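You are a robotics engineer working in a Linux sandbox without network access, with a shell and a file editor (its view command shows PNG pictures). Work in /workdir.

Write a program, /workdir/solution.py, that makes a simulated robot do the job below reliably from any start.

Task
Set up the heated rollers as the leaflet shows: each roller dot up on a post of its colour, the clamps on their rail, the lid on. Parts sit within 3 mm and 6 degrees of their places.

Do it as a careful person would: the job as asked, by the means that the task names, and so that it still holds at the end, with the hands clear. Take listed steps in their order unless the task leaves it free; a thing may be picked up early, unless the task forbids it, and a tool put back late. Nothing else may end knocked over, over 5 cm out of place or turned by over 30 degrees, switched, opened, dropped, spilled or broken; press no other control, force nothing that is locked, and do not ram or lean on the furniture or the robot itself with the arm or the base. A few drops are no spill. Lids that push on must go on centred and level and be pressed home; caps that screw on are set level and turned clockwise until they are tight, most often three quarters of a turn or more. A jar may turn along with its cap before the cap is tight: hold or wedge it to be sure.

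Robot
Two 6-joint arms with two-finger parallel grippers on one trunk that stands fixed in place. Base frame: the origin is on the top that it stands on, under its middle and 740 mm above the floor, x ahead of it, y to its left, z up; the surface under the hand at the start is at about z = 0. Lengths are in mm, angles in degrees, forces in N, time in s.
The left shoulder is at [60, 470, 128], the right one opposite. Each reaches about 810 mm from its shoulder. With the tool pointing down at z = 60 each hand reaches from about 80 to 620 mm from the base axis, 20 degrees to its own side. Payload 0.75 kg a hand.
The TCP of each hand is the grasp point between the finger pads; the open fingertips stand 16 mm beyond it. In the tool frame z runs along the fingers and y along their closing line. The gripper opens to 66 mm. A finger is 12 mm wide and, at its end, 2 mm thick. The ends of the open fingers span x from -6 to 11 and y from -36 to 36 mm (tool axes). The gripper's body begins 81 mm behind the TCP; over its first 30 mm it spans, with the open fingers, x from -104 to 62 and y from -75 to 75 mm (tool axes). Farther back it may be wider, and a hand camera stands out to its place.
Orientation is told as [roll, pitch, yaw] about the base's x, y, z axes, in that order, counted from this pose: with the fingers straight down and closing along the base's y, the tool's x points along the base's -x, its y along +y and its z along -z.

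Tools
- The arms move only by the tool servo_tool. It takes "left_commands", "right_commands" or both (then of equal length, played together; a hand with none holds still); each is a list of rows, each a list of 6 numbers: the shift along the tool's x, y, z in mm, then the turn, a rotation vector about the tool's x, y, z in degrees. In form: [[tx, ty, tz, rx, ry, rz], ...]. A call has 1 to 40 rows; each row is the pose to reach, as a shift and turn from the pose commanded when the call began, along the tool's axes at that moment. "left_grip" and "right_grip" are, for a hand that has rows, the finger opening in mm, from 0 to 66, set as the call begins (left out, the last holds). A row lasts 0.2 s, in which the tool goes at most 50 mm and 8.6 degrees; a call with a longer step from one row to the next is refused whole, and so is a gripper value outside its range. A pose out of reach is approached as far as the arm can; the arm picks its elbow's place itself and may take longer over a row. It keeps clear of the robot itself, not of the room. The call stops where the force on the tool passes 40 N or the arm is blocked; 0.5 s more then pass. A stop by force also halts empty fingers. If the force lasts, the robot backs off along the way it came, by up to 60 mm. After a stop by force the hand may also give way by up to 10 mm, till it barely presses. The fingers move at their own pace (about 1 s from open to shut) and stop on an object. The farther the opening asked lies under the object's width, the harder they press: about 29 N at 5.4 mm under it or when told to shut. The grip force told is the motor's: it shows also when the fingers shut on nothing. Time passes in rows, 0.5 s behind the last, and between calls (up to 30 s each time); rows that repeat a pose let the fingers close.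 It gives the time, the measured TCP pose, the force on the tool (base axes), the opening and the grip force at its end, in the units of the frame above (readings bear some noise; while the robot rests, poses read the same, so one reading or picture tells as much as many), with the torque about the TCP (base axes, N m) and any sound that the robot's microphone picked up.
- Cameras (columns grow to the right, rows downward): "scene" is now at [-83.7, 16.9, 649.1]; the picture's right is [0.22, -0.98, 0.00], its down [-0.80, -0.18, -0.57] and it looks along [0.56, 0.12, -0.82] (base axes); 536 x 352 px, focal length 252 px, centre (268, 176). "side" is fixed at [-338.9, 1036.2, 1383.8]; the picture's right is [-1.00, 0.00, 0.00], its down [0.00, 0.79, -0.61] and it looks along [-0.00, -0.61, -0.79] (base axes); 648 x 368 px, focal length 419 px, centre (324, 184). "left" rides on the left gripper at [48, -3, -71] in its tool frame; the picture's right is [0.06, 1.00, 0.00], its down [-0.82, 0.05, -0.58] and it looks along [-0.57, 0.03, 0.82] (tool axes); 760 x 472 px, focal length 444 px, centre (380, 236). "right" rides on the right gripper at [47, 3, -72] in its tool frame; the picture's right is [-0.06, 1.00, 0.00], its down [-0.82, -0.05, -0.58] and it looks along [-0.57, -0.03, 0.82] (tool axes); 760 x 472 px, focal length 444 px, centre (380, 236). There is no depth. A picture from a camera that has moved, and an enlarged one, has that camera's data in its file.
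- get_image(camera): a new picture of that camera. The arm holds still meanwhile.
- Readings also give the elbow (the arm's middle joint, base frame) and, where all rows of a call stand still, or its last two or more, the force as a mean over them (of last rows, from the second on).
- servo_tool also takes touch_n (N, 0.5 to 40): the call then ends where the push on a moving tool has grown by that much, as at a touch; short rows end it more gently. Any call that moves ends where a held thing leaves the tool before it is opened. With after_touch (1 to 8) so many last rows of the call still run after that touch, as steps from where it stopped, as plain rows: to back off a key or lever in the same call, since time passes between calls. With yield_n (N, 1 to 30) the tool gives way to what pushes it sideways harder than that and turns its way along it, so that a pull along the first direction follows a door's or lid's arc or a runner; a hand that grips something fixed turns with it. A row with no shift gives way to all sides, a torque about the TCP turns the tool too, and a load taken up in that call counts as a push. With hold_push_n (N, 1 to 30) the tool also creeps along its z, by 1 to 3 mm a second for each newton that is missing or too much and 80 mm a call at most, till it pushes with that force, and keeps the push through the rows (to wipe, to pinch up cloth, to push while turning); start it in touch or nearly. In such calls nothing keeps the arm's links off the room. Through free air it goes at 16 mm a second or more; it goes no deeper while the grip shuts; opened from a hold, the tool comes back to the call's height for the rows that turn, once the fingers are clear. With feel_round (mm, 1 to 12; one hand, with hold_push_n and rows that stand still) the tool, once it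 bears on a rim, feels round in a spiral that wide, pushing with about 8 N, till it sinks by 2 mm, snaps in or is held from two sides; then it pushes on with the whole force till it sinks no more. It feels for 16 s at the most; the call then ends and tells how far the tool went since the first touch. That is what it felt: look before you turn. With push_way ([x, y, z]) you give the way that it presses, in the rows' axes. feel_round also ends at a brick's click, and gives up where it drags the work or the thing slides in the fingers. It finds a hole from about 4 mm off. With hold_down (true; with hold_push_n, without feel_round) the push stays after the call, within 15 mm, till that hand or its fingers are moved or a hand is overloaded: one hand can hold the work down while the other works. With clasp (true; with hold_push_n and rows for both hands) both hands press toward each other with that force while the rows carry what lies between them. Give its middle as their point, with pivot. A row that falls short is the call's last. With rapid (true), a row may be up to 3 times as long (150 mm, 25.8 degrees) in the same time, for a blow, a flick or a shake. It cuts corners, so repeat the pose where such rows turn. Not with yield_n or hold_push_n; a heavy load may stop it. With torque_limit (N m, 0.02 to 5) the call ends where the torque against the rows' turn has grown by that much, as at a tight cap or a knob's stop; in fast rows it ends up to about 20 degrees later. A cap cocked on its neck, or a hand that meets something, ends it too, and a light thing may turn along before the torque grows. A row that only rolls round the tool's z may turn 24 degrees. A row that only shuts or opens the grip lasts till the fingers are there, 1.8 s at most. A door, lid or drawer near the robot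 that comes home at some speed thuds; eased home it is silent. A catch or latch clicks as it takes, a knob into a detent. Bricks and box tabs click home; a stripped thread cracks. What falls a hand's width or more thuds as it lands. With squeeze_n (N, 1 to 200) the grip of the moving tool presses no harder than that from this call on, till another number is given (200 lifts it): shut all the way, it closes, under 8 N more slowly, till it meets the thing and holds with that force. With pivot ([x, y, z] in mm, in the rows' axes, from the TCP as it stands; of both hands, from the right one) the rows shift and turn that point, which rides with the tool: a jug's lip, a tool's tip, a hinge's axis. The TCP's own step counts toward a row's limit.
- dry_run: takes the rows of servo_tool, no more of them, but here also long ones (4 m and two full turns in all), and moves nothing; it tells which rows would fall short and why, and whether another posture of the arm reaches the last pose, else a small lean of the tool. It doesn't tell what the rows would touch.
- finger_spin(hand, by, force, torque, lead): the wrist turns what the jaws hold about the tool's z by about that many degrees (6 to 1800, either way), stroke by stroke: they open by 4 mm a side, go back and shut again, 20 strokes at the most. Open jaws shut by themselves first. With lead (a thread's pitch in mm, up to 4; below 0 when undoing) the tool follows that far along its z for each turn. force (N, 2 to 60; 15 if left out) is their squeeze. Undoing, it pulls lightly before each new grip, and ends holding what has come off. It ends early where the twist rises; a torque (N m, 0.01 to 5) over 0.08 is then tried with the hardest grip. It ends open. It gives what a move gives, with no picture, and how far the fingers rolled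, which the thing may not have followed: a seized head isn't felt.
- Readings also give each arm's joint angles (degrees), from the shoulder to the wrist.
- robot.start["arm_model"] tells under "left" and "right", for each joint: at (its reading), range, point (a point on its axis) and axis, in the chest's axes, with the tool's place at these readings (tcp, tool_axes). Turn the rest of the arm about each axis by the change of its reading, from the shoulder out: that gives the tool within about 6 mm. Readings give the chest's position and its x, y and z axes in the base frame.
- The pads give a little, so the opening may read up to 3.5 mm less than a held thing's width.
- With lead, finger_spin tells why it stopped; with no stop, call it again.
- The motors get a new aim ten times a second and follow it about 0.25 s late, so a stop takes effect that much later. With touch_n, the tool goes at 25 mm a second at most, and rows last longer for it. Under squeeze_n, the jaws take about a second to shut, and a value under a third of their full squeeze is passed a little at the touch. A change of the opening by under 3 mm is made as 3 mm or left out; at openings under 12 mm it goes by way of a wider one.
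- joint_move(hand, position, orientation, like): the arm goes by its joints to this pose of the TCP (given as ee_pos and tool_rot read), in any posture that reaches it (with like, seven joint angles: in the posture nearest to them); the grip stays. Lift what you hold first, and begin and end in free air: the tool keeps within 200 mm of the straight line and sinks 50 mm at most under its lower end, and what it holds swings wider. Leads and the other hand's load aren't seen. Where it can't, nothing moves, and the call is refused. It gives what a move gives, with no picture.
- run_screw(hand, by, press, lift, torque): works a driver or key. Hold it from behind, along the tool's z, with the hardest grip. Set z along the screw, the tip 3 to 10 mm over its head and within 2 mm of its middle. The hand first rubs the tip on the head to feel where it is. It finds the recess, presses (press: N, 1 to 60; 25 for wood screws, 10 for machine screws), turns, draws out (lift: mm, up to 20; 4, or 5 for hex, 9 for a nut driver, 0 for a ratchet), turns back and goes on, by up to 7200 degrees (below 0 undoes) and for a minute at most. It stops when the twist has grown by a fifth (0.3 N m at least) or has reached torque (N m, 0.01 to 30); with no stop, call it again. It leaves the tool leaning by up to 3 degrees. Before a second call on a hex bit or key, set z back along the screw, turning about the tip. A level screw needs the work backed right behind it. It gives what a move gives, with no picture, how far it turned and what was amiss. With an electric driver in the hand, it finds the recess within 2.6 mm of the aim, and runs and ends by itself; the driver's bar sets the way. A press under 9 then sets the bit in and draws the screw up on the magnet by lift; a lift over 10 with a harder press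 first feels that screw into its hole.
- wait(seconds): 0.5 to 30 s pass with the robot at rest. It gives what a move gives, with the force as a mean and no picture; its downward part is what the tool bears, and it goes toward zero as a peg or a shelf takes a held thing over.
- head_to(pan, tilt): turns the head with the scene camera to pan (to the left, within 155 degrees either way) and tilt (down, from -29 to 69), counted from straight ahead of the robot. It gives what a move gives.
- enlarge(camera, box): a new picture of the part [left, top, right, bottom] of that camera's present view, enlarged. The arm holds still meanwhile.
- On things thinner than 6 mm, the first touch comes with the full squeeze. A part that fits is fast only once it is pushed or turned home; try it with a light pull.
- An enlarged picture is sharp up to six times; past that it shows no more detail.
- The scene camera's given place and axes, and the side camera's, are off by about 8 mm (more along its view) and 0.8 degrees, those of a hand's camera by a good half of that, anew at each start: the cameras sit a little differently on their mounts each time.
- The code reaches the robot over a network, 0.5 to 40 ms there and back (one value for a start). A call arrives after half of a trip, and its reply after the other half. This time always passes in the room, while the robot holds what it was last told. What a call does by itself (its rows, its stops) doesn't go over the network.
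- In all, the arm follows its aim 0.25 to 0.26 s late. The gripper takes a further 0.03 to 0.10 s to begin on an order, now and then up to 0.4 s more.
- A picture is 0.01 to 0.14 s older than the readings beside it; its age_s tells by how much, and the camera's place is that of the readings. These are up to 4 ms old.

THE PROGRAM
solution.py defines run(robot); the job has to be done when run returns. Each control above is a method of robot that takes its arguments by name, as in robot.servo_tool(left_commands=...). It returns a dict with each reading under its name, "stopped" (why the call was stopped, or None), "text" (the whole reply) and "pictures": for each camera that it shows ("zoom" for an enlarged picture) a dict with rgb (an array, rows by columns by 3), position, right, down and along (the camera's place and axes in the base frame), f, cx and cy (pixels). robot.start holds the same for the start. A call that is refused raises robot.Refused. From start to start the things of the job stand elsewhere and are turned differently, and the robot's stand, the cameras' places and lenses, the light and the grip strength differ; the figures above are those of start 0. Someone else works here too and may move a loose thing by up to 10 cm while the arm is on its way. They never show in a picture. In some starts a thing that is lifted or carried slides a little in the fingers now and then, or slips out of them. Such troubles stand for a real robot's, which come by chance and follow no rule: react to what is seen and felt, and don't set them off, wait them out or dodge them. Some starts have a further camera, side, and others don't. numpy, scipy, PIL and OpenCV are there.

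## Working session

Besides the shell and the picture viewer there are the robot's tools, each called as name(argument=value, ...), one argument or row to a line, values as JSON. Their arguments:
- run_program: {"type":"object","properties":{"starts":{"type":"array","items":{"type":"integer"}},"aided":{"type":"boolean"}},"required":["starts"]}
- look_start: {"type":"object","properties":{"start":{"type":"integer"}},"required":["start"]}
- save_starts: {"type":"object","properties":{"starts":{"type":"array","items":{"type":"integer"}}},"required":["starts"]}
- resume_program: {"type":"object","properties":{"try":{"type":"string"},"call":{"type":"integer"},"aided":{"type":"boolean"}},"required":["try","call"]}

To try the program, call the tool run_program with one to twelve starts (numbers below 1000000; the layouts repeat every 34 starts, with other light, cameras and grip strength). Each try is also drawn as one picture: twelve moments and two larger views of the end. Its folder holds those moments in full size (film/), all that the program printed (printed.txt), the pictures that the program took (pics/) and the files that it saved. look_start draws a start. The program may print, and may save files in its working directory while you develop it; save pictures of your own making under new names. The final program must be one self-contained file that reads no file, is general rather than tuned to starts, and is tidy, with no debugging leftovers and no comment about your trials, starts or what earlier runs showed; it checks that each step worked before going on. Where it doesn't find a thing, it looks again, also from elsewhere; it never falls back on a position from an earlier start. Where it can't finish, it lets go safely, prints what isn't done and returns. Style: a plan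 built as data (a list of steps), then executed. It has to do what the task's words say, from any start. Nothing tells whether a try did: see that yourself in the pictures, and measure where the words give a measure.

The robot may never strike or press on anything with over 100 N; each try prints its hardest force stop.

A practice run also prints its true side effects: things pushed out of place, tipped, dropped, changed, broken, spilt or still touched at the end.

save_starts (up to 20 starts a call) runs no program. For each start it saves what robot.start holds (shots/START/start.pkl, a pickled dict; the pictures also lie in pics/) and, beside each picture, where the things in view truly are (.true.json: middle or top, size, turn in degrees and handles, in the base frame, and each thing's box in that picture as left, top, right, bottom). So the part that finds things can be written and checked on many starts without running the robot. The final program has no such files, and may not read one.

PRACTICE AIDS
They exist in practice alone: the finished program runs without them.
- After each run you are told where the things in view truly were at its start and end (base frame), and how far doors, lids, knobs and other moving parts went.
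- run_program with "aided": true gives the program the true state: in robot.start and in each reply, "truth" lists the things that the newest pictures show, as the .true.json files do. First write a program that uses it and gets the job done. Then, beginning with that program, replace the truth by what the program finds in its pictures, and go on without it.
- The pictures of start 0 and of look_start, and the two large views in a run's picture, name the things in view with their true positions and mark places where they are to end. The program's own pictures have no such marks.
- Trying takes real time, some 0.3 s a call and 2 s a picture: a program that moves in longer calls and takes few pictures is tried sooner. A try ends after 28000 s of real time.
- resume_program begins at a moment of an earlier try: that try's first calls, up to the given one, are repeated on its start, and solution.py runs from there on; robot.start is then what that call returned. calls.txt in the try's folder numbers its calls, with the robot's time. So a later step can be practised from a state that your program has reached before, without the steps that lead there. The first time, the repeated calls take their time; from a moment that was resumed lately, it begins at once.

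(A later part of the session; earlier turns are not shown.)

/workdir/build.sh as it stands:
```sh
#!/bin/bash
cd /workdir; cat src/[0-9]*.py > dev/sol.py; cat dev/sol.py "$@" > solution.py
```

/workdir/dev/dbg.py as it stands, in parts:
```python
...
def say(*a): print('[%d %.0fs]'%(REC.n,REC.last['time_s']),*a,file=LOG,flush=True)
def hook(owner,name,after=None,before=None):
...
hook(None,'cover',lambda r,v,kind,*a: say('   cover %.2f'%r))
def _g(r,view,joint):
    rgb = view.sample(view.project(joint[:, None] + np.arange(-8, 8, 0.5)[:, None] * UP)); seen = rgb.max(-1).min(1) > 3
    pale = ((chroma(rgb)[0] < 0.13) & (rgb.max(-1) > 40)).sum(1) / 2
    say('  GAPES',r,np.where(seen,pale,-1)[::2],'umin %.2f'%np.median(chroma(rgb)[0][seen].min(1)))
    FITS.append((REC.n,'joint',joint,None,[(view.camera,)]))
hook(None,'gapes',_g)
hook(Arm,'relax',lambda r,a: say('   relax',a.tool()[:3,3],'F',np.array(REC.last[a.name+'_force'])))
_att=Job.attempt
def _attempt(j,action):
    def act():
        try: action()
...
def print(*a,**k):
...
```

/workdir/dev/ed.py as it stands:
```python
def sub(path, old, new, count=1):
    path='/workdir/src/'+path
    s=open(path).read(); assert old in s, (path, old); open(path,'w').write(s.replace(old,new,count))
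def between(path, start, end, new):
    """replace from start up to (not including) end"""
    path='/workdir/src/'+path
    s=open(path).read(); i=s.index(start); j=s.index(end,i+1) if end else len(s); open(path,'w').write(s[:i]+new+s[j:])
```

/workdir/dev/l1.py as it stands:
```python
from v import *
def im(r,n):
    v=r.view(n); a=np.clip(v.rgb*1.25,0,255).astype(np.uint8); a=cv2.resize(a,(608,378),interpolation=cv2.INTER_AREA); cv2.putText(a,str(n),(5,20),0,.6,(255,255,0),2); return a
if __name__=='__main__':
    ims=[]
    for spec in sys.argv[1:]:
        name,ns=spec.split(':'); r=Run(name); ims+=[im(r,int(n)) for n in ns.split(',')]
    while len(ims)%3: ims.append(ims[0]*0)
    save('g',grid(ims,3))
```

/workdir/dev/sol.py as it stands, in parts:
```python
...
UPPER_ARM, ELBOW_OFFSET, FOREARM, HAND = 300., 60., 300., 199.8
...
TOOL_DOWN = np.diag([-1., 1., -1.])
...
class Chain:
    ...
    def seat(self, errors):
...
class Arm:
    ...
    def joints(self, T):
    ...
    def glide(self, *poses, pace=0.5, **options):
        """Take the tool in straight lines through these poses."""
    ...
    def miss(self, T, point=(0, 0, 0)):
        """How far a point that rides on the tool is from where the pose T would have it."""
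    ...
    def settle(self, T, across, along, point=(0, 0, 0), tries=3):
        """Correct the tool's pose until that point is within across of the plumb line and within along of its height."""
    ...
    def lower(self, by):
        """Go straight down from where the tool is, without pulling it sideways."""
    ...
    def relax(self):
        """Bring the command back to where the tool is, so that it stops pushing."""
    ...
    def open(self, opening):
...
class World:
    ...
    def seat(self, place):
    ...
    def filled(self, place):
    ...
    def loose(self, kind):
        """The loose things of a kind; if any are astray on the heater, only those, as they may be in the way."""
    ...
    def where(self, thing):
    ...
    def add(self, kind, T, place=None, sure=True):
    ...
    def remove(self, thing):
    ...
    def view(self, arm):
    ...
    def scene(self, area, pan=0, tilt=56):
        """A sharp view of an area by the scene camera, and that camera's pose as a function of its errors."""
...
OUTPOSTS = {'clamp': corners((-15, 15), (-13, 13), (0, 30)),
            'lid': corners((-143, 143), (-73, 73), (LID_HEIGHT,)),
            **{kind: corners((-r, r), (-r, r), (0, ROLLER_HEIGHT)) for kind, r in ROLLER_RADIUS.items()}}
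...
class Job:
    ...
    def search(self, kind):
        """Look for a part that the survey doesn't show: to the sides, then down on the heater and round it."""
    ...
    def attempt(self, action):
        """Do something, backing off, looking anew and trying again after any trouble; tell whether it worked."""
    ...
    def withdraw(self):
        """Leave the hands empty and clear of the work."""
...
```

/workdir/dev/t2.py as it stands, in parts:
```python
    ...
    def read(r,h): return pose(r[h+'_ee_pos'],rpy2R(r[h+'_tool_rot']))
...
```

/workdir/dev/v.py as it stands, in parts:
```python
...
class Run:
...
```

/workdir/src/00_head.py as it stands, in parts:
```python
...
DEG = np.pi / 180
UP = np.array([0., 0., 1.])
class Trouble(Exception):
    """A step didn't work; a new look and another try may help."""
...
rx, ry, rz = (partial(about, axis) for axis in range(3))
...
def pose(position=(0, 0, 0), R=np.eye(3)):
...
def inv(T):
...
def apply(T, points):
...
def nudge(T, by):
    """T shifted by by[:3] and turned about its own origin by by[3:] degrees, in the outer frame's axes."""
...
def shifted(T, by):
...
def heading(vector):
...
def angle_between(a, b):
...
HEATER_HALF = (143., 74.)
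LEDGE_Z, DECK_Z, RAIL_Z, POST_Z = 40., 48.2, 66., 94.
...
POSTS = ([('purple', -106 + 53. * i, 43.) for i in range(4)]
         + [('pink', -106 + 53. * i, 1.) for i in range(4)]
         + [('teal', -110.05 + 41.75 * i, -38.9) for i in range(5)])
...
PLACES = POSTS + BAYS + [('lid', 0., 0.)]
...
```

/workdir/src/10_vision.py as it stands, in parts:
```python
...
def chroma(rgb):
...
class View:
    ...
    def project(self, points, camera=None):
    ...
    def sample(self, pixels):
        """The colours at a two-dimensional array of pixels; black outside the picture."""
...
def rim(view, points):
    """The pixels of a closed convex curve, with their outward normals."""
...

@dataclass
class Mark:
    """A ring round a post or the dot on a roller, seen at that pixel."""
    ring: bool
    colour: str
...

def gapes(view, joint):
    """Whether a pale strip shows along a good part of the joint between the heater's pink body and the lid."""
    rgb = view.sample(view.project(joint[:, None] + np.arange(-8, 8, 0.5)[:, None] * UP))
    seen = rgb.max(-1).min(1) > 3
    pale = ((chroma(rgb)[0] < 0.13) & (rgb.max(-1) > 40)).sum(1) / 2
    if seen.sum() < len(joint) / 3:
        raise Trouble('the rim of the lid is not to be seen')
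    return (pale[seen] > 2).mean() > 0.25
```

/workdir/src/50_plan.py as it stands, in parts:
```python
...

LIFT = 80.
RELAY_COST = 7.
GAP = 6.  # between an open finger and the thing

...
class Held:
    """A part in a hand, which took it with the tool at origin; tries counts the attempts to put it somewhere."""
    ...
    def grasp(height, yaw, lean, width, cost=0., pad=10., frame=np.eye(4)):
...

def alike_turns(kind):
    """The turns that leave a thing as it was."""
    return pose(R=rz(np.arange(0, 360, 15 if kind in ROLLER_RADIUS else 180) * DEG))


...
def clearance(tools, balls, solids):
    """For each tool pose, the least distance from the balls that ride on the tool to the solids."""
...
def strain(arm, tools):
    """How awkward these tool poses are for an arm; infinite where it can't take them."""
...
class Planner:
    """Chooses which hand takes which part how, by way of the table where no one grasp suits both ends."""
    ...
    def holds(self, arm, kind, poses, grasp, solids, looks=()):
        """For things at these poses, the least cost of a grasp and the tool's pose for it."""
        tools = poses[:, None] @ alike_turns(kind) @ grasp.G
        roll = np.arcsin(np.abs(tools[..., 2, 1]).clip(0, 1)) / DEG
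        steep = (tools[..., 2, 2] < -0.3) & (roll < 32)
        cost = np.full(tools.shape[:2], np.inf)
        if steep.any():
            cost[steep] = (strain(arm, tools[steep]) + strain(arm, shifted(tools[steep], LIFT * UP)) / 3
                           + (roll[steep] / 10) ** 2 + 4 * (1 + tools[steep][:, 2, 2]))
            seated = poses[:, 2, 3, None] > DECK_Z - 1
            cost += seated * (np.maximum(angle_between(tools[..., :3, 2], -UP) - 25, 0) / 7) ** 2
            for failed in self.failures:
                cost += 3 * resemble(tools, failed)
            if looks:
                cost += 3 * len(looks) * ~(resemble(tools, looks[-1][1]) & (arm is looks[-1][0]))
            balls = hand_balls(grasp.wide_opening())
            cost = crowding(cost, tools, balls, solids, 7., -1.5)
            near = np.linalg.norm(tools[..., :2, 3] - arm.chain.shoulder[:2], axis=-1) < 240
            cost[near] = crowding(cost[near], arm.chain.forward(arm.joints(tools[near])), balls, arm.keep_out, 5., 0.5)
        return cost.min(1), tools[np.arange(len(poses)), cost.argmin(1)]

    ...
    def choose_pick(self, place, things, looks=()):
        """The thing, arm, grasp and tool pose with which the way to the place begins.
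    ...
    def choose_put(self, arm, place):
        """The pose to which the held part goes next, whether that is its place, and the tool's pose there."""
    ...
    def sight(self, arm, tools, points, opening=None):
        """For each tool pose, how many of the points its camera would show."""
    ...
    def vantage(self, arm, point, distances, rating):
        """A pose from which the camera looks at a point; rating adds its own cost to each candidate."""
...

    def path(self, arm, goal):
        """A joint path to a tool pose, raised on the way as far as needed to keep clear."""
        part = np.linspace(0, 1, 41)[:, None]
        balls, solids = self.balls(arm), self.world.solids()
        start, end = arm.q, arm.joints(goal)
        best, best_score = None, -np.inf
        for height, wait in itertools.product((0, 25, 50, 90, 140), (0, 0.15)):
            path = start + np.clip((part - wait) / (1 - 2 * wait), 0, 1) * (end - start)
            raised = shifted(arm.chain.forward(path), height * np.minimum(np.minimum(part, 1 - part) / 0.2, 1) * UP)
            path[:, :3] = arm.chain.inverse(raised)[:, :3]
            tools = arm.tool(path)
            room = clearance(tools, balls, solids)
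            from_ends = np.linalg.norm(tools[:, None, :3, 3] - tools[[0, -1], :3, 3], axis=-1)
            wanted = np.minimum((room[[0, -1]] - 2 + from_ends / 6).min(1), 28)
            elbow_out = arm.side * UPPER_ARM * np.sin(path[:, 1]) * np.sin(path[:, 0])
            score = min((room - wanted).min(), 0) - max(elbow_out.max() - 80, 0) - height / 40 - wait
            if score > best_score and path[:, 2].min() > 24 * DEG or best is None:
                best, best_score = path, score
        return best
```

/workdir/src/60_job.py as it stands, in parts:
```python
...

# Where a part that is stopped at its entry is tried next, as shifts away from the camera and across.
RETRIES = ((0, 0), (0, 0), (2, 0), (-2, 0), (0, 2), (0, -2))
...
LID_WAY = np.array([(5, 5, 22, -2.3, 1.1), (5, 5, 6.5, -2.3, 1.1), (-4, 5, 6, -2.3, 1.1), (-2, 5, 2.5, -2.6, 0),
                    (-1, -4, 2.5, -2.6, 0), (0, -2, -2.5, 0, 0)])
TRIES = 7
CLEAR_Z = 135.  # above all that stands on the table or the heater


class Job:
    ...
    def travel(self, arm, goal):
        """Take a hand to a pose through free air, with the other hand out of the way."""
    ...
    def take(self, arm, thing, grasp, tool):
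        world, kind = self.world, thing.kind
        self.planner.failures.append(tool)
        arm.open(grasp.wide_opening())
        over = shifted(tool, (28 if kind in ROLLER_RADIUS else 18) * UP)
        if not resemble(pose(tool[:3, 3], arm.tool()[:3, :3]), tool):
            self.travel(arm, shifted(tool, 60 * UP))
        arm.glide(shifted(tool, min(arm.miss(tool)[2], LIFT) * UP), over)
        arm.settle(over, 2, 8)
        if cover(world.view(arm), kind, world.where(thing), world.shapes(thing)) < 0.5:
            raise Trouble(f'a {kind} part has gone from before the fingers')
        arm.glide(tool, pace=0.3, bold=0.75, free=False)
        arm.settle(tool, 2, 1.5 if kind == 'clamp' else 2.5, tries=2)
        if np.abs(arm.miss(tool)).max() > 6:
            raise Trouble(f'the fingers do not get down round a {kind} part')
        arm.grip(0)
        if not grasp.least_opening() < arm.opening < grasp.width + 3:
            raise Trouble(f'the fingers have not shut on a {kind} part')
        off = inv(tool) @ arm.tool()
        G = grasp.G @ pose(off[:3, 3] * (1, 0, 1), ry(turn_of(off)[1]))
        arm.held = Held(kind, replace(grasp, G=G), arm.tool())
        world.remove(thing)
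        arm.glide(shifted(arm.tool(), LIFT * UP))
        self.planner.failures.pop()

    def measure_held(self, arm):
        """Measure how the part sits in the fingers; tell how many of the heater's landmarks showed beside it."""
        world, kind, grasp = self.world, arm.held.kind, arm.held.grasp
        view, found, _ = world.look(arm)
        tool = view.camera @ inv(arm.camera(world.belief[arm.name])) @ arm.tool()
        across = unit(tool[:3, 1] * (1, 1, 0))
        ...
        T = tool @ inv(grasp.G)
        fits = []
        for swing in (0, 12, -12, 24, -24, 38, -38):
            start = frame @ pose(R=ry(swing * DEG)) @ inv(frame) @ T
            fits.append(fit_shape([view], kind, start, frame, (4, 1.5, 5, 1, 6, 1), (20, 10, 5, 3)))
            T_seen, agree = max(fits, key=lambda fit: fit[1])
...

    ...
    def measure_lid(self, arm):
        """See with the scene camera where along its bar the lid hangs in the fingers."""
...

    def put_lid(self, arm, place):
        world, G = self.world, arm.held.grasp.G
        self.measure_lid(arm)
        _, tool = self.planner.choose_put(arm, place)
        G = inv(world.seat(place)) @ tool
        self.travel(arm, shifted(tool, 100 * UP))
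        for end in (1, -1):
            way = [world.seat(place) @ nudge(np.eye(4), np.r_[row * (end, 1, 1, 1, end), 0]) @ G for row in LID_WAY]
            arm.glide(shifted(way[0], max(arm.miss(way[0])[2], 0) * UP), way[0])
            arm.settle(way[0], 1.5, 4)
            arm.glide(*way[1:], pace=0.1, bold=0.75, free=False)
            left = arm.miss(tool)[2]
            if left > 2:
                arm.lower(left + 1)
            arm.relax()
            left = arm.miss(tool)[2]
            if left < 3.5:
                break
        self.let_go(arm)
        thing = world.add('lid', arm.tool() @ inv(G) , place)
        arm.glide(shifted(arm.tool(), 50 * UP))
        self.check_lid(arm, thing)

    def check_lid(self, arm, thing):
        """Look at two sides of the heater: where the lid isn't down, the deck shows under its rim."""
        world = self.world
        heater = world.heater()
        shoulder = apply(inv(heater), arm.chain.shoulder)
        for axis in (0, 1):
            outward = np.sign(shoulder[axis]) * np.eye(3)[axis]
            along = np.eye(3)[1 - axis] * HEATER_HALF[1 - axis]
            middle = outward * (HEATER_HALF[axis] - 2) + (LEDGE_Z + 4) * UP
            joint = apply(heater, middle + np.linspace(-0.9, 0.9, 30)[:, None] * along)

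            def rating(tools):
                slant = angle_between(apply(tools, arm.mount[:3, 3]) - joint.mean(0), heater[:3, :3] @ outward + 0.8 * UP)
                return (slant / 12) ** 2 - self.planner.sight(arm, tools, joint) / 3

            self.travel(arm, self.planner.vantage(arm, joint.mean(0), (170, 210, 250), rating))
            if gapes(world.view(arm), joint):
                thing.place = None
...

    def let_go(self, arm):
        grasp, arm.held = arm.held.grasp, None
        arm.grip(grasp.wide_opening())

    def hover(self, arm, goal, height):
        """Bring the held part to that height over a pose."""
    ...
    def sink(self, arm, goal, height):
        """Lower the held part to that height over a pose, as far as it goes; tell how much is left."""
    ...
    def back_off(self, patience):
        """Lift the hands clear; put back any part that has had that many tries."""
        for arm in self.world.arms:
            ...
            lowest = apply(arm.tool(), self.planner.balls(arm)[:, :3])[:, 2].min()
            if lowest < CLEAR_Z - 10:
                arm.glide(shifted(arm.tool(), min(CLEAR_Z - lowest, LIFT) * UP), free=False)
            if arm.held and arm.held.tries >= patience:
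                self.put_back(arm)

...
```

```bash
cd /workdir/dev && cat > x1.py <<'E'
from ed import *
between('10_vision.py','def gapes(',None,'''def gapes(view, joint):
    """Whether a pale strip shows along a good part of the joint between the heater's pink body and the lid's rim."""
    rgb = cv2.blur(view.sample(view.project(joint[:, None] + np.arange(-5, 14, 0.5)[:, None] * UP)), (3, 1))
    pink = np.add(*chroma(rgb))
    beside = np.minimum(np.maximum.accumulate(pink, 1), np.maximum.accumulate(pink[:, ::-1], 1)[:, ::-1])
    widths = ((beside - pink > 0.12) & (rgb.max(-1) > 40)).sum(1) / 2
    return ((widths > 2) & (rgb.max(-1).min(1) > 3)).mean() > 0.25
''')
sub('50_plan.py','''LIFT = 80.
''','''LIFT = 80.
CLEAR_Z = 135.  # above all that stands on the table or the heater
''')
sub('60_job.py','''CLEAR_Z = 135.  # above all that stands on the table or the heater
''','')
sub('50_plan.py','''

@dataclass
class Grasp:''','''
# Ways round obstacles, the cheapest first: cost, how far up, how far back, and the share of the way spent rising.
DETOURS = sorted((up / 40 + back / 30 + wait, up, back, wait)
                 for up in (0, 25, 50, 90, 140) for back in (0, 40, 80, 120) for wait in (0, 0.15))


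@dataclass
class Grasp:''')
sub('50_plan.py','''def alike_turns(kind):''','''def lift(kind, poses):
    """The shift by which a part at these poses is raised to be carried; the wide lid goes over all else."""
    return np.where(kind == 'lid', CLEAR_Z - poses[..., 2, 3:], LIFT) * UP


def alike_turns(kind):''')
sub('50_plan.py','''            cost[steep] = (strain(arm, tools[steep]) + strain(arm, shifted(tools[steep], LIFT * UP)) / 3
''','''            raised = shifted(tools, lift(kind, poses)[:, None])
            cost[steep] = (strain(arm, tools[steep]) + strain(arm, raised[steep]) / 3
''')
between('50_plan.py','    def path(self, arm, goal):',None,'''    def path(self, arm, goal):
        """A joint path to a tool pose, raised and drawn back as far as needed to keep clear; the lid stays level."""
        part = np.linspace(0, 1, 41)[:, None]
        swell = np.minimum(np.minimum(part, 1 - part) / 0.2, 1)
        balls, solids = self.balls(arm), self.world.solids()
        with_lid = arm.held and arm.held.kind == 'lid'
        start, end = arm.q, arm.joints(goal)
        best, best_cost = None, 25. if with_lid else np.inf
        for cost, up, back, wait in DETOURS:
            if cost > best_cost:
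                break
            path = start + np.clip((part - wait) / (1 - 2 * wait), 0, 1) * (end - start)
            tools = shifted(arm.tool(path), swell * (-back, 0, up))
            if with_lid:
                R = arm.held.grasp.G[:3, :3]
                tools[:, :3, :3] = rz(heading(tools[:, :3, :3] @ R[0])) @ R
                tools[:, 2, 3] = goal[2, 3] + up * swell[:, 0]
                path[1:] = arm.joints(tools[1:])
            else:
                path[:, :3] = arm.joints(tools)[:, :3]
            tools = arm.tool(path)
            room = clearance(tools, balls, solids)
            from_ends = np.linalg.norm(tools[:, None, :3, 3] - tools[[0, -1], :3, 3], axis=-1)
            wanted = np.minimum((room[[0, -1]] - 2 + from_ends / 6).min(1), 28)
            elbow_out = arm.side * UPPER_ARM * np.sin(path[:, 1]) * np.sin(path[:, 0])
            past_limits = np.maximum(arm.limits[:, 0] - path, path - arm.limits[:, 1]).max() / DEG + 2
            cost += sum(max(excess, 0) for excess in ((wanted - room).max(), elbow_out.max() - 80,
                                                      20 * past_limits, 20 * (24 - path[:, 2].min() / DEG)))
            if cost < best_cost:
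                best, best_cost = path, cost
        if best is None:
            raise Trouble('no way is free for the lid')
        return best
''')
sub('60_job.py','''        arm.glide(shifted(arm.tool(), LIFT * UP))
        self.planner.failures.pop()''','''        arm.glide(shifted(arm.tool(), lift(kind, arm.tool() @ inv(G))))
        self.planner.failures.pop()''')
between('60_job.py','    def put_lid(self','    def let_go(','''    def put_lid(self, arm, place):
        """Put the lid on; if a gap shows under it, take it up again."""
        world, held = self.world, arm.held
        self.measure_lid(arm)
        _, tool = self.planner.choose_put(arm, place)
        self.planner.failures.append(tool)
        self.travel(arm, shifted(tool, lift('lid', world.seat(place))))
        self.work_lid_home(arm, world.seat(place), tool)
        self.let_go(arm)
        thing, tool = world.add('lid', world.seat(place), place), arm.tool()
        arm.glide(shifted(tool, 50 * UP))
        if any(self.lid_gapes(arm, axis) for axis in (0, 1)):
            thing.place = None
            self.take(arm, thing, held.grasp, tool)
            arm.held.origin = held.origin
            raise Trouble('the lid does not sit on the heater')

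    def work_lid_home(self, arm, seat, tool):
        """Lower the lid over the rollers and feel it into its seat, by one end or else by the other."""
        for end in (1, -1):
            way = [seat @ nudge(np.eye(4), np.r_[row * (end, 1, 1, 1, end), 0]) @ inv(seat) @ tool for row in LID_WAY]
            for height in (55, 30, 0) if end == 1 else (0,):
                arm.glide(shifted(way[0], height * UP))
                if arm.miss(way[0])[2] > height + 9:
                    raise Trouble('the lid does not go over the rollers')
            arm.settle(way[0], 1.5, 4)
            arm.glide(*way[1:], pace=0.1, bold=0.75, free=False)
            if arm.miss(tool)[2] > 2:
                arm.lower(arm.miss(tool)[2] + 1)
            arm.relax()
            if arm.miss(tool)[2] < 3.5:
                return
        if arm.miss(tool)[2] > 6:
            raise Trouble('the lid does not go down into its seat')

    def lid_gapes(self, arm, axis):
        """Look at the heater's near end or side: where the lid isn't down, the deck shows under its rim."""
        heater = self.world.heater()
        outward = np.sign(apply(inv(heater), arm.chain.shoulder)[axis]) * np.eye(3)[axis]
        along = np.linspace(-0.9, 0.9, 30)[:, None] * np.eye(3)[1 - axis] * HEATER_HALF[1 - axis]
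        joint = apply(heater, outward * (HEATER_HALF[axis] - 2) + along + LEDGE_Z * UP)

        def rating(tools):
            slant = angle_between(apply(tools, arm.mount[:3, 3]) - joint.mean(0), heater[:3, :3] @ outward + 0.8 * UP)
            return (slant / 12) ** 2 - self.planner.sight(arm, tools, joint) / 3

        self.travel(arm, self.planner.vantage(arm, joint.mean(0), (170, 210, 250), rating))
        return gapes(self.world.view(arm), joint)

    def put_back(self, arm):
        """Set the held part down where it was taken."""
        goal = arm.held.origin @ inv(arm.held.grasp.G)
        self.travel(arm, shifted(arm.held.origin, lift(arm.held.kind, goal)))
        self.hover(arm, goal, 16)
        self.sink(arm, goal, 0)
        self.let_go(arm)
        arm.glide(shifted(arm.tool(), LIFT * UP))

''')
sub('60_job.py','''            if lowest < CLEAR_Z - 10:
                arm.glide(shifted(arm.tool(), min(CLEAR_Z - lowest, LIFT) * UP), free=False)
            if arm.held and arm.held.tries >= patience:''','''            if lowest < CLEAR_Z - 10:
                arm.glide(shifted(arm.tool(), min(CLEAR_Z - lowest, 100) * UP), free=False)
            if arm.held and (arm.held.tries >= patience or arm.held.kind == 'lid'):''')
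sub('60_job.py','put back any part that has had that many tries','put back the lid, or any part that has had that many tries')
sub('60_job.py','''        for swing in (0, 12, -12, 24, -24, 38, -38):
            start = frame @ pose(R=ry(swing * DEG)) @ inv(frame) @ T
''','''        for swing, slide in SLIPS:
            start = frame @ pose(-slide * UP, ry(swing * DEG)) @ inv(frame) @ T
''')
sub('60_job.py','''# Where a part that is stopped''','''# How a part may have moved between the pads, the likeliest first: a swing in degrees and a slide downward.
SLIPS = ((0, 0), (12, 0), (-12, 0), (0, 7), (24, 0), (-24, 0), (0, 14), (38, 0), (-38, 0))

# Where a part that is stopped''')
E
python x1.py; cd ..; python - <<'E'
s=open('dev/dbg.py').read()
i=s.index('def _g(r'); j=s.index("hook(None,'gapes'")
s=s[:i]+'''def _g(r,view,joint):
    rgb = cv2.blur(view.sample(view.project(joint[:, None] + np.arange(-5, 14, 0.5)[:, None] * UP)), (3, 1))
    pink = np.add(*chroma(rgb))
    beside = np.minimum(np.maximum.accumulate(pink, 1), np.maximum.accumulate(pink[:, ::-1], 1)[:, ::-1])
    say('  GAPES',r,np.where(rgb.max(-1).min(1) > 3,((beside - pink > 0.12) & (rgb.max(-1) > 40)).sum(1) / 2,-1)[::2],'depth %.2f'%np.median((beside-pink).max(1)))
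def _p(path,p,arm,goal):
    room=clearance(arm.tool(path),p.balls(arm),p.world.solids())
    if room.min()<min(room[0]-3,room[-1]-3,15) or (arm.held and arm.held.kind=='lid'): say('  PATH room %.0f ends %.0f %.0f fold %.0f'%(room.min(),room[0],room[-1],path[:,2].min()/DEG))
hook(Planner,'path',_p)
'''+s[j:]
open('dev/dbg.py','w').write(s)
E
./build.sh; cd dev; cat > w3.py <<'E'
from w1 import *
for n in (3,4,5,9,13,15,18):
    w,v=world(n); P=Planner(w); place=PLACES[-1]
    for p in POSTS:
        th=w.loose(p[0])[0]; w.remove(th); w.add(p[0],w.seat(p),p)
    th,arm,g,tool=P.choose_pick(place,w.loose('lid')); T=th.T
    w.remove(th); arm.held=Held('lid',g,tool); arm.opening=g.width
    arm.q=arm.joints(shifted(tool,lift('lid',T)))
    _,t2=P.choose_put(arm,place); t0=time.time()
    try: path=P.path(arm,shifted(t2,lift('lid',w.seat(place))))
    except Trouble as e: print(n,e); continue
    tools=arm.tool(path); room=clearance(tools,P.balls(arm),w.solids()); L=tools@inv(g.G)
    print(n,arm.name,T[:2,3].round(),w.belief['heater'].round(),'%.2fs'%(time.time()-t0),'room',room[::8].round(),room.min().round(),'fold',(path[:,2].min()/DEG).round(),'maxstep',(np.abs(np.diff(path,axis=0)).max()/DEG).round(),'z',L[:,2,3].min().round(),L[:,2,3].max().round(),'tilt %.1f'%angle_between(L[:,:3,2],UP).max(),'endmiss',(tools[-1]-shifted(t2,95*UP))[:3,3].round(1))
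E
python w3.py
```

```text
3 left [394. 243.] [326. -30.  -3.] 0.07s room [60. 52. 50. 38. 50. 25.] 25.0 fold 33.0 maxstep 6.0 z 135.0 160.0 tilt 0.1 endmiss [-0.  0.  0.]
4 left [437. 409.] [296. 146.  20.] 0.07s room [60. 59. 29. 50. 50. 25.] 25.0 fold 77.0 maxstep 2.0 z 135.0 160.0 tilt 0.1 endmiss [ 0. -0.  0.]
5 left [373. 402.] [306. 105.  18.] 0.04s room [60. 51. 35. 44. 58. 25.] 25.0 fold 59.0 maxstep 2.0 z 135.0 185.0 tilt 0.0 endmiss [-0.  0.  0.]
9 left [321. 353.] [314.  39.  87.] 0.03s room [60. 52. 34. 37. 50. 25.] 25.0 fold 46.0 maxstep 2.0 z 135.0 160.0 tilt 0.1 endmiss [-0.  0.  0.]
13 left [338. 296.] [343. -45. 180.] 0.04s room [60. 43. 35. 37. 51. 25.] 25.0 fold 37.0 maxstep 3.0 z 135.0 185.0 tilt 0.1 endmiss [ 0. -0. -0.]
15 left [349. 403.] [317.  48.  99.] 0.06s room [60. 60. 44. 50. 50. 25.] 25.0 fold 50.0 maxstep 2.0 z 135.0 160.0 tilt 0.1 endmiss [ 0. -0.  0.]
18 left [363. 412.] [220.  81. 136.] 0.03s room [60. 60. 35. 50. 50. 25.] 25.0 fold 71.0 maxstep 1.0 z 135.0 160.0 tilt 0.1 endmiss [-0. -0.  0.]
```

```bash
cd /workdir && cat > dev/lidx.py <<'E'

PLAN=[('survey',),('fill',PLACES[-1])]
TRIES=4
_run0=run
def run(robot):
    job = Job(robot)
    for name, *arguments in PLAN:
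        if not job.attempt(partial(getattr(job, name), *arguments)):
            break
    job.withdraw()
    print('LID',job.world.filled(PLACES[-1]))
    job.world.scene(apply(job.world.heater(),OUTPOSTS['lid']))
E
./build.sh dev/lidx.py dev/dbg.py
```

```text
(no output)
```

run_program(
  starts=[3,4,9,18,5],
)

```text
start 3: the program ran to its end; ended at 93 s after 55 calls; force stops 0; side effects: none; picture: runs/019_start3/film.png
truly, at the start (base frame, mm): roller heater middle [339.0, -35.0, 47.0], turned -3.0 degrees; large purple hair roller middle [281.0, -185.0, 35.0], turned 90.0 degrees; large purple hair roller middle [397.0, -235.0, 35.0], turned 90.0 degrees; large purple hair roller middle [339.0, -285.0, 35.0], turned 90.0 degrees; large purple hair roller middle [455.0, -335.0, 35.0], turned 90.0 degrees; medium pink hair roller middle [455.0, -185.0, 35.0], turned 90.0 degrees; medium pink hair roller middle [339.0, -235.0, 35.0], turned 90.0 degrees; medium pink hair roller middle [397.0, -285.0, 35.0], turned 90.0 degrees; medium pink hair roller middle [187.0, -281.0, 13.0], turned -3.0 degrees; small teal hair roller middle [339.0, -185.0, 35.0], turned 90.0 degrees; small teal hair roller middle [455.0, -235.0, 35.0], turned 90.0 degrees; small teal hair roller middle [201.0, -361.0, 10.0], turned 53.0 degrees; small teal hair roller middle [397.0, -335.0, 35.0], turned 90.0 degrees; small teal hair roller middle [397.0, -185.0, 35.0], turned 90.0 degrees; yellow roller clamp middle [266.0, -251.0, 23.0], turned -105.0 degrees; yellow roller clamp middle [339.0, -383.0, 23.0], turned -15.0 degrees
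truly, at the end (base frame, mm): roller heater middle [339.0, -35.0, 47.0], turned -3.0 degrees; large purple hair roller middle [281.0, -185.0, 35.0], turned 90.0 degrees; large purple hair roller middle [397.0, -235.0, 35.0], turned 90.0 degrees; large purple hair roller middle [339.0, -285.0, 35.0], turned 90.0 degrees; large purple hair roller middle [455.0, -335.0, 35.0], turned 90.0 degrees; medium pink hair roller middle [455.0, -185.0, 35.0], turned 90.0 degrees; medium pink hair roller middle [339.0, -235.0, 35.0], turned 90.0 degrees; medium pink hair roller middle [397.0, -285.0, 35.0], turned 90.0 degrees; medium pink hair roller middle [187.0, -281.0, 13.0], turned -3.0 degrees; small teal hair roller middle [339.0, -185.0, 35.0], turned 90.0 degrees; small teal hair roller middle [455.0, -235.0, 35.0], turned 90.0 degrees; small teal hair roller middle [201.0, -361.0, 10.0], turned 53.0 degrees; small teal hair roller middle [397.0, -335.0, 35.0], turned 90.0 degrees; small teal hair roller middle [397.0, -185.0, 35.0], turned 90.0 degrees; yellow roller clamp middle [266.0, -251.0, 23.0], turned -105.0 degrees; yellow roller clamp middle [339.0, -383.0, 23.0], turned -15.0 degrees
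[52] LID True
[55] calls 55 sim 93 real 71

start 4: the program ran to its end; ended at 83 s after 48 calls; force stops 0; side effects: none; picture: runs/019_start4/film.png
truly, at the start (base frame, mm): roller heater middle [294.0, 134.0, 47.0], turned 19.0 degrees; large purple hair roller middle [281.0, -185.0, 35.0], turned 90.0 degrees; large purple hair roller middle [397.0, -235.0, 35.0], turned 90.0 degrees; large purple hair roller middle [339.0, -285.0, 35.0], turned 90.0 degrees; large purple hair roller middle [455.0, -335.0, 35.0], turned 90.0 degrees; medium pink hair roller middle [455.0, -185.0, 35.0], turned 90.0 degrees; medium pink hair roller middle [339.0, -235.0, 35.0], turned 90.0 degrees; medium pink hair roller middle [397.0, -285.0, 35.0], turned 90.0 degrees; medium pink hair roller middle [198.0, -205.0, 31.0], turned 25.0 degrees; small teal hair roller middle [339.0, -185.0, 35.0], turned 90.0 degrees; small teal hair roller middle [455.0, -235.0, 35.0], turned 90.0 degrees; small teal hair roller middle [133.0, -371.0, 31.0], turned 152.0 degrees; small teal hair roller middle [397.0, -335.0, 35.0], turned 90.0 degrees; small teal hair roller middle [397.0, -185.0, 35.0], turned 90.0 degrees; yellow roller clamp middle [238.0, -283.0, 21.0], turned 19.0 degrees; yellow roller clamp middle [339.0, -383.0, 23.0], turned -15.0 degrees
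truly, at the end (base frame, mm): roller heater middle [294.0, 134.0, 47.0], turned 19.0 degrees; large purple hair roller middle [281.0, -185.0, 35.0], turned 90.0 degrees; large purple hair roller middle [397.0, -235.0, 35.0], turned 90.0 degrees; large purple hair roller middle [339.0, -285.0, 35.0], turned 90.0 degrees; large purple hair roller middle [455.0, -335.0, 35.0], turned 90.0 degrees; medium pink hair roller middle [455.0, -185.0, 35.0], turned 90.0 degrees; medium pink hair roller middle [339.0, -235.0, 35.0], turned 90.0 degrees; medium pink hair roller middle [397.0, -285.0, 35.0], turned 90.0 degrees; medium pink hair roller middle [198.0, -205.0, 31.0], turned 25.0 degrees; small teal hair roller middle [339.0, -185.0, 35.0], turned 90.0 degrees; small teal hair roller middle [455.0, -235.0, 35.0], turned 90.0 degrees; small teal hair roller middle [133.0, -371.0, 31.0], turned 152.0 degrees; small teal hair roller middle [397.0, -335.0, 35.0], turned 90.0 degrees; small teal hair roller middle [397.0, -185.0, 35.0], turned 90.0 degrees; yellow roller clamp middle [238.0, -283.0, 21.0], turned 19.0 degrees; yellow roller clamp middle [339.0, -383.0, 23.0], turned -15.0 degrees
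[45] LID True
[48] calls 48 sim 83 real 64

start 9: the program ran to its end; ended at 81 s after 50 calls; force stops 0; side effects: none; picture: runs/019_start9/film.png
truly, at the start (base frame, mm): roller heater middle [300.0, 41.0, 47.0], turned 87.0 degrees; large purple hair roller middle [281.0, -185.0, 35.0], turned 90.0 degrees; large purple hair roller middle [397.0, -235.0, 35.0], turned 90.0 degrees; large purple hair roller middle [339.0, -285.0, 35.0], turned 90.0 degrees; large purple hair roller middle [455.0, -335.0, 35.0], turned 90.0 degrees; medium pink hair roller middle [455.0, -185.0, 35.0], turned 90.0 degrees; medium pink hair roller middle [339.0, -235.0, 35.0], turned 90.0 degrees; medium pink hair roller middle [397.0, -285.0, 35.0], turned 90.0 degrees; medium pink hair roller middle [184.0, -409.0, 31.0], turned -78.0 degrees; small teal hair roller middle [339.0, -185.0, 35.0], turned 90.0 degrees; small teal hair roller middle [455.0, -235.0, 35.0], turned 90.0 degrees; small teal hair roller middle [127.0, -236.0, 31.0], turned -81.0 degrees; small teal hair roller middle [397.0, -335.0, 35.0], turned 90.0 degrees; small teal hair roller middle [397.0, -185.0, 35.0], turned 90.0 degrees; yellow roller clamp middle [85.0, -191.0, 19.0], turned 76.0 degrees; yellow roller clamp middle [339.0, -383.0, 23.0], turned -15.0 degrees
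truly, at the end (base frame, mm): roller heater middle [300.0, 41.0, 47.0], turned 87.0 degrees; large purple hair roller middle [281.0, -185.0, 35.0], turned 90.0 degrees; large purple hair roller middle [397.0, -235.0, 35.0], turned 90.0 degrees; large purple hair roller middle [339.0, -285.0, 35.0], turned 90.0 degrees; large purple hair roller middle [455.0, -335.0, 35.0], turned 90.0 degrees; medium pink hair roller middle [455.0, -185.0, 35.0], turned 90.0 degrees; medium pink hair roller middle [339.0, -235.0, 35.0], turned 90.0 degrees; medium pink hair roller middle [397.0, -285.0, 35.0], turned 90.0 degrees; medium pink hair roller middle [184.0, -409.0, 31.0], turned -78.0 degrees; small teal hair roller middle [339.0, -185.0, 35.0], turned 90.0 degrees; small teal hair roller middle [455.0, -235.0, 35.0], turned 90.0 degrees; small teal hair roller middle [127.0, -236.0, 31.0], turned -81.0 degrees; small teal hair roller middle [397.0, -335.0, 35.0], turned 90.0 degrees; small teal hair roller middle [397.0, -185.0, 35.0], turned 90.0 degrees; yellow roller clamp middle [85.0, -191.0, 19.0], turned 76.0 degrees; yellow roller clamp middle [339.0, -383.0, 23.0], turned -15.0 degrees
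[47] LID True
[50] calls 50 sim 81 real 64

start 18: the program ran to its end; ended at 81 s after 50 calls; force stops 0; side effects: none; picture: runs/019_start18/film.png
truly, at the start (base frame, mm): roller heater middle [218.0, 79.0, 47.0], turned 136.0 degrees; large purple hair roller middle [231.0, -185.0, 35.0], turned 90.0 degrees; large purple hair roller middle [347.0, -235.0, 35.0], turned 90.0 degrees; large purple hair roller middle [289.0, -285.0, 35.0], turned 90.0 degrees; large purple hair roller middle [405.0, -335.0, 35.0], turned 90.0 degrees; medium pink hair roller middle [405.0, -185.0, 35.0], turned 90.0 degrees; medium pink hair roller middle [289.0, -235.0, 35.0], turned 90.0 degrees; medium pink hair roller middle [347.0, -285.0, 35.0], turned 90.0 degrees; medium pink hair roller middle [225.0, -264.0, 35.0], turned -41.0 degrees; small teal hair roller middle [289.0, -185.0, 35.0], turned 90.0 degrees; small teal hair roller middle [405.0, -235.0, 35.0], turned 90.0 degrees; small teal hair roller middle [146.0, -243.0, 31.0], turned 149.0 degrees; small teal hair roller middle [347.0, -335.0, 35.0], turned 90.0 degrees; small teal hair roller middle [347.0, -185.0, 35.0], turned 90.0 degrees; yellow roller clamp middle [128.0, -315.0, 19.0], turned -24.0 degrees; yellow roller clamp middle [289.0, -383.0, 23.0], turned -15.0 degrees
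truly, at the end (base frame, mm): roller heater middle [218.0, 79.0, 47.0], turned 136.0 degrees; large purple hair roller middle [231.0, -185.0, 35.0], turned 90.0 degrees; large purple hair roller middle [347.0, -235.0, 35.0], turned 90.0 degrees; large purple hair roller middle [289.0, -285.0, 35.0], turned 90.0 degrees; large purple hair roller middle [405.0, -335.0, 35.0], turned 90.0 degrees; medium pink hair roller middle [405.0, -185.0, 35.0], turned 90.0 degrees; medium pink hair roller middle [289.0, -235.0, 35.0], turned 90.0 degrees; medium pink hair roller middle [347.0, -285.0, 35.0], turned 90.0 degrees; medium pink hair roller middle [225.0, -264.0, 35.0], turned -41.0 degrees; small teal hair roller middle [289.0, -185.0, 35.0], turned 90.0 degrees; small teal hair roller middle [405.0, -235.0, 35.0], turned 90.0 degrees; small teal hair roller middle [146.0, -243.0, 31.0], turned 149.0 degrees; small teal hair roller middle [347.0, -335.0, 35.0], turned 90.0 degrees; small teal hair roller middle [347.0, -185.0, 35.0], turned 90.0 degrees; yellow roller clamp middle [128.0, -315.0, 19.0], turned -24.0 degrees; yellow roller clamp middle [289.0, -383.0, 23.0], turned -15.0 degrees
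[47] LID True
[50] calls 50 sim 81 real 64

start 5: the program ran to its end; ended at 82 s after 49 calls; force stops 0; side effects: none; picture: runs/019_start5/film.png
truly, at the start (base frame, mm): roller heater middle [308.0, 109.0, 47.0], turned 19.0 degrees; large purple hair roller middle [281.0, -185.0, 35.0], turned 90.0 degrees; large purple hair roller middle [397.0, -235.0, 35.0], turned 90.0 degrees; large purple hair roller middle [339.0, -285.0, 35.0], turned 90.0 degrees; large purple hair roller middle [455.0, -335.0, 35.0], turned 90.0 degrees; medium pink hair roller middle [455.0, -185.0, 35.0], turned 90.0 degrees; medium pink hair roller middle [339.0, -235.0, 35.0], turned 90.0 degrees; medium pink hair roller middle [397.0, -285.0, 35.0], turned 90.0 degrees; medium pink hair roller middle [276.0, -250.0, 35.0], turned 22.0 degrees; small teal hair roller middle [339.0, -185.0, 35.0], turned 90.0 degrees; small teal hair roller middle [455.0, -235.0, 35.0], turned 90.0 degrees; small teal hair roller middle [277.0, -389.0, 35.0], turned -70.0 degrees; small teal hair roller middle [397.0, -335.0, 35.0], turned 90.0 degrees; small teal hair roller middle [397.0, -185.0, 35.0], turned 90.0 degrees; yellow roller clamp middle [196.0, -385.0, 19.0], turned 164.0 degrees; yellow roller clamp middle [339.0, -383.0, 23.0], turned -15.0 degrees
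truly, at the end (base frame, mm): roller heater middle [308.0, 109.0, 47.0], turned 19.0 degrees; large purple hair roller middle [281.0, -185.0, 35.0], turned 90.0 degrees; large purple hair roller middle [397.0, -235.0, 35.0], turned 90.0 degrees; large purple hair roller middle [339.0, -285.0, 35.0], turned 90.0 degrees; large purple hair roller middle [455.0, -335.0, 35.0], turned 90.0 degrees; medium pink hair roller middle [455.0, -185.0, 35.0], turned 90.0 degrees; medium pink hair roller middle [339.0, -235.0, 35.0], turned 90.0 degrees; medium pink hair roller middle [397.0, -285.0, 35.0], turned 90.0 degrees; medium pink hair roller middle [276.0, -250.0, 35.0], turned 22.0 degrees; small teal hair roller middle [339.0, -185.0, 35.0], turned 90.0 degrees; small teal hair roller middle [455.0, -235.0, 35.0], turned 90.0 degrees; small teal hair roller middle [277.0, -389.0, 35.0], turned -70.0 degrees; small teal hair roller middle [397.0, -335.0, 35.0], turned 90.0 degrees; small teal hair roller middle [397.0, -185.0, 35.0], turned 90.0 degrees; yellow roller clamp middle [196.0, -385.0, 19.0], turned 164.0 degrees; yellow roller clamp middle [339.0, -383.0, 23.0], turned -15.0 degrees
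[46] LID True
[49] calls 49 sim 82 real 63
```

```bash
cd /workdir && sed -n 2,14p runs/019_start4/trace.txt | cut -c1-170; for s in 3 4 9 18 5; do grep -h "GAPES\|relax\|PATH\|TROUBLE\|SOUND" runs/019_start$s/trace.txt | cut -c1-170; echo; done; cd dev; cat > x1.py <<'E'
from v import *
for name in ('018_start4','019_start4'):
  r=Run(name)
  for n in (18,19):
    rep=[x[2] for x in r.log[:n-1] if 'left_ee_pos' in x[2]][-1]
    R = Rotation.from_euler('xyz', rep['left_tool_rot'], degrees=True).as_matrix()
    T0=pose(rep['left_ee_pos'],R@TOOL_DOWN)
    if r.log[n-1][0]!='servo_tool': continue
    print(name,n,r.log[n-1][2]['text'].split('\n')[-1],r.log[n-1][2]['left_force'],r.log[n-1][2]['time_s'])
    print(np.array([(T0@pose(row[:3]))[:3,3] for row in r.log[n-1][1]['left_commands']])[::3].T)
E
python x1.py; python l1.py 019_start3:49,51 019_start4:42,44 019_start9:44,46 019_start18:44,46 019_start5:43
```

```text
[8 5s] SURVEY H [295.9 145.6  20. ] missing {} scene [ 0.1 -3.2 -8.6  0.1  0.  -0. ] [('clamp', array([ 348., -372.,    2.])), ('clamp', array([ 406.3, -371.8,    2. ])),
[8 5s]  PICK ('lid', 0.0, 0.0) l at [437.5 408.9   0.1] lean 0 w 13.6
[9 10s]   travel l [273.8 239.  218.2] lean 20 q [-38. -17. 112. -16.  73.  55.] miss [-0.6 -2.7 -1. ]
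[10 10s]   look l marks 6 found 6 heater 6 res 0.1/0.3 jit [-0.   0.1 -0.  -0.   0.   0. ] H [297.9 139.8  19.7]
[11 14s]   travel l [270.4 134.  247.3] lean 10 q [-57.  15.  67.   0. 108. -24.] miss [ 1.1 -0.9  1.4]
[12 14s]   look l marks 11 found 11 heater 11 res 0.1/0.2 jit [ 0.   0.  -0.1  0.   0.   0. ] H [299.  137.7  19.5]
[13 18s]   travel l [288.7 189.5 237. ] lean 30 q [ -38.   -8.  102.  -23.   76. -104.] miss [ 0.7  2.5 -1.7]
[14 18s]   look l marks 12 found 12 heater 12 res 0.1/0.2 jit [ 0.1  0.1 -0.   0.   0.   0. ] H [297.1 136.8  19.7]
[16 27s]   travel l [363.6 176.4 218.2] lean 20 q [-38.  18.  70. -13. 101. 114.] miss [-0.4 -1.2  0.1]
[17 27s]   look l marks 8 found 8 heater 8 res 0.1/0.4 jit [-0.   0.   0.1 -0.   0.   0.1] H [297.5 137.   19.6]
[19 35s]   travel l [104.7 174.3 143.6] lean 50 q [-114.   -6.  129.   57.   75. -117.] miss [-2.1  0.8 -1.2]
[20 35s]   look l marks 9 found 6 heater 6 res 0.1/0.2 jit [-0.   0.1  0.1  0.  -0.1  0. ] H [297.4 136.9  19.6]
[21 42s]   travel l [301.  649.7 159.3] lean 60 q [ 62.   9. 113. -41. 100. 137.] miss [-0.7 -1.7 -0.4]
[23 37s]   PATH room -36 ends 60 60 fold 49
[36 61s]   PATH room 31 ends 57 41 fold 36
[44 78s]    relax [331.7 -37.8 145.6] F [ 0.1 -3.6 -1.1]
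[48 83s]   GAPES False [0. 0. 0. 0. 0. 0. 0. 0. 0. 0. 0. 0. 0. 0. 0.] depth 0.01
[50 87s]   GAPES False [0. 0. 0. 0. 0. 0. 0. 0. 0. 0. 0. 0. 0. 0. 0.] depth 0.03

[32 56s]   PATH room 41 ends 60 41 fold 74
[38 70s]    relax [299.3 137.5 143.5] F [ 0.6 -0.9 -2. ]
[42 74s]   GAPES False [0. 0. 0. 0. 0. 0. 0. 0. 0. 0. 0. 0. 0. 0. 0.] depth 0.03
[44 78s]   GAPES False [0. 0. 0. 0. 0. 0. 0. 0. 0. 0. 0. 0. 0. 0. 0.] depth 0.03

[34 50s]   PATH room 29 ends 60 41 fold 50
[40 66s]    relax [309.6  40.9 148. ] F [-1.   1.  -3.4]
[44 72s]   GAPES False [0. 0. 0. 0. 0. 0. 0. 0. 0. 0. 0. 0. 0. 0. 0.] depth 0.03
[46 76s]   GAPES False [0. 0. 0. 0. 0. 0. 0. 0. 0. 0. 0. 0. 0. 0. 0.] depth 0.02

[16 19s]   PATH room 1 ends 60 60 fold 58
[33 49s]   PATH room 33 ends 60 41 fold 71
[39 64s]    relax [223.2  80.  144.5] F [ 1.5 -1.4 -0.2]
[41 66s]   PATH room 11 ends 36 60 fold 80
[43 69s]   GAPES False [0. 0. 0. 0. 0. 0. 0. 0. 0. 0. 0. 0. 0. 0. 0.] depth 0.03
[45 74s]   GAPES False [0. 0. 0. 0. 0. 0. 0. 0. 0. 0. 0. 0. 0. 0. 0.] depth 0.03

[32 55s]   PATH room 28 ends 60 41 fold 66
[38 68s]    relax [308.6 106.  147.3] F [ 1.2  0.2 -2.7]
[42 72s]   GAPES False [-1.  0.  0.  0.  0.  0.  0.  0.  0.  0.  0.  0.  0.  0.  0.] depth 0.02
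[44 76s]   GAPES False [0. 0. 0. 0. 0. 0. 0. 0. 0. 0. 0. 0. 0. 0. 0.] depth 0.04

018_start4 18 head pan, tilt: [0.0, 56.1] [-1.3, -3.7, -0.1] 33.4
[[353.8 325.  294.6 261.3 230.5 202.  175.2 148.9 120.1]
 [173.9 157.8 146.7 144.4 144.6 145.8 146.7 146.9 152.1]
 [214.9 211.1 207.4 196.6 188.7 183.8 181.4 181.  170.3]]
018_start4 19 head pan, tilt: [0.0, 56.1] [-1.1, -2.9, 0.3] 34.7
[[111.6  96.4]
 [154.9 158.2]
 [163.6 156.4]]
019_start4 18 head pan, tilt: [0.0, 56.0] [-1.2, -3.8, -0.2] 33.1
[[353.4 319.9 287.2 256.4 228.  202.  177.5 153.2 127.9]
 [174.6 164.7 159.5 157.8 158.3 159.4 159.9 159.5 158.4]
 [214.1 198.9 185.9 175.3 167.4 162.2 159.4 158.3 158.3]]
019_start4 19 head pan, tilt: [0.0, 56.0] [-1.3, -3.1, 0.3] 34.6
[[120.3  97. ]
 [157.9 157.7]
 [155.4 155.3]]Traceback (most recent call last):
  File "/workdir/dev/l1.py", line 7, in <module>
    name,ns=spec.split(':'); r=Run(name); ims+=[im(r,int(n)) for n in ns.split(',')]
                                                ~~^^^^^^^^^^
  File "/workdir/dev/l1.py", line 3, in im
    v=r.view(n); a=np.clip(v.rgb*1.25,0,255).astype(np.uint8); a=cv2.resize(a,(608,378),interpolation=cv2.INTER_AREA); cv2.putText(a,str(n),(5,20),0,.6,(255,255,0),2); return a
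  File "/workdir/dev/v.py", line 16, in view
    cam,p=s.pic(n); cam='scene' if cam=='zoom' else cam
          ~~~~~^^^
  File "/workdir/dev/v.py", line 13, in pic
    cam,p=list(s.log[n-1][2]['pictures'].items())[0]
          ~~~~~~~~~~~~~~~~~~~~~~~~~~~~~~~~~~~~~~~^^^
IndexError: list index out of range
```

```bash
cd /workdir && grep -B2 -A2 "PATH room -36" runs/019_start3/trace.txt | cut -c1-170; grep -B2 -A2 "PATH room 1 " runs/019_start18/trace.txt | cut -c1-170; cd dev; cat > x1.py <<'E'
from w1 import *
np.set_printoptions(precision=0, suppress=True, linewidth=200)
import re
for n,tag in ((3,'PATH room -36'),(18,'PATH room 1 ')):
    L=open(f'../runs/019_start{n}/trace.txt').read().split('\n'); i=[k for k,l in enumerate(L) if tag in l][0]
    g=lambda l: np.array(re.search(r'q \[(.*?)\]',l).group(1).split(),float)*DEG
    q0=g([l for l in L[:i] if 'travel' in l][-1]); q1=g([l for l in L[i:] if 'travel' in l][0])
    w,v=world(n); P=Planner(w); arm=w.arms[1]; arm.q=q0
    path=P.path(arm,arm.tool(q1)); tools=arm.tool(path)
    rooms=np.array([clearance(tools,P.balls(arm),[s]) for s in w.solids()]); k,j=np.unravel_index(rooms.argmin(),rooms.shape)
    print(n,q0/DEG,q1/DEG,rooms.min(),k,w.solids()[k][0][:3,3],w.solids()[k][1],j); print(tools[::4,:3,3].T); print((path[::4]/DEG).T)
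E
python x1.py;  python l1.py 019_start3:48,50 019_start4:42,44 019_start9:44,46 019_start18:43,45 019_start5:42
```

```text
[22 37s]   travel l [278.4 -30.3 205.1] lean 20 q [-72.  33.  49.  19.  88. 124.] miss [ 1.3 -0.8 -0.9]
[23 37s]   look l marks 11 found 11 heater 10 res 0.1/0.2 jit [-0.   0.   0.1 -0.   0.   0.1] H [333.5 -35.6  -3.7]
[23 37s]   PATH room -36 ends 60 60 fold 49
[25 45s]   travel l [116.8 246.  159.6] lean 60 q [-117.  -10.  135.   52.   92. -133.] miss [ 0.7  1.9 -0.9]
[26 46s]    grip 37.6 -> 38.0 0.1
[15 19s]   travel l [242.4  63.4 207.5] lean 10 q [-65.  25.  58.  -2. 106.  -7.] miss [ 0.9 -1.1 -0. ]
[16 19s]   look l marks 11 found 11 heater 9 res 0.1/0.1 jit [ 0.  0. -0.  0. -0. -0.] H [219.3  80.7 136.3]
[16 19s]   PATH room 1 ends 60 60 fold 58
[17 23s]   travel l [ 89.5 152.8 143.7] lean 50 q [-114.  -10.  132.   55.   65. -113.] miss [-1.5  3.2 -0.3]
[18 23s]   look l marks 6 found 5 heater 5 res 0.0/0.1 jit [ 0.  0.  0.  0. -0.  0.] H [219.8  81.  136.2]
3 [-72.  33.  49.  19.  88. 124.] [-117.  -10.  135.   52.   92. -133.] -36.214622497558594 2 [  0.   0. 350.] (48, 48, 350.0) 18
[[290. 254. 220. 191. 166. 146. 131. 121. 116. 116. 120.]
 [-27. -12.   8.  33.  60.  90. 120. 152. 183. 213. 241.]
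 [203. 198. 193. 189. 185. 182. 179. 175. 172. 169. 165.]]
[[ -72.  -76.  -81.  -86.  -90.  -94.  -99. -104. -108. -112. -117.]
 [  33.   29.   24.   20.   16.   11.    7.    3.   -1.   -6.  -10.]
 [  49.   58.   66.   75.   83.   92.  101.  109.  118.  126.  135.]
 [  19.   22.   26.   29.   32.   36.   39.   42.   45.   49.   52.]
 [  88.   88.   89.   89.   90.   90.   90.   91.   91.   92.   92.]
 [ 124.   98.   73.   47.   21.   -4.  -30.  -56.  -82. -107. -133.]]
18 [-65.  25.  58.  -2. 106.  -7.] [-114.  -10.  132.   55.   65. -113.] 0.590545654296875 2 [  0.   0. 350.] (48, 48, 350.0) 21
[[243. 243. 227. 199. 174. 152. 132. 113.  93.  82.  82.]
 [ 61.  61.  64.  74.  88. 102. 117. 132. 147. 156. 156.]
 [214. 214. 207. 195. 184. 175. 167. 159. 148. 142. 142.]]
[[ -65.  -65.  -68.  -76.  -82.  -90.  -97. -104. -111. -114. -114.]
 [  25.   25.   23.   18.   12.    8.    2.   -3.   -8.  -10.  -10.]
 [  58.   58.   63.   74.   84.   95.  106.  116.  127.  132.  132.]
 [  -2.   -2.    2.   10.   18.   27.   35.   43.   51.   55.   55.]
 [ 106.  106.  103.   97.   91.   86.   80.   74.   68.   65.   65.]
 [  -7.   -7.  -15.  -30.  -45.  -60.  -75.  -90. -105. -113. -113.]]
```

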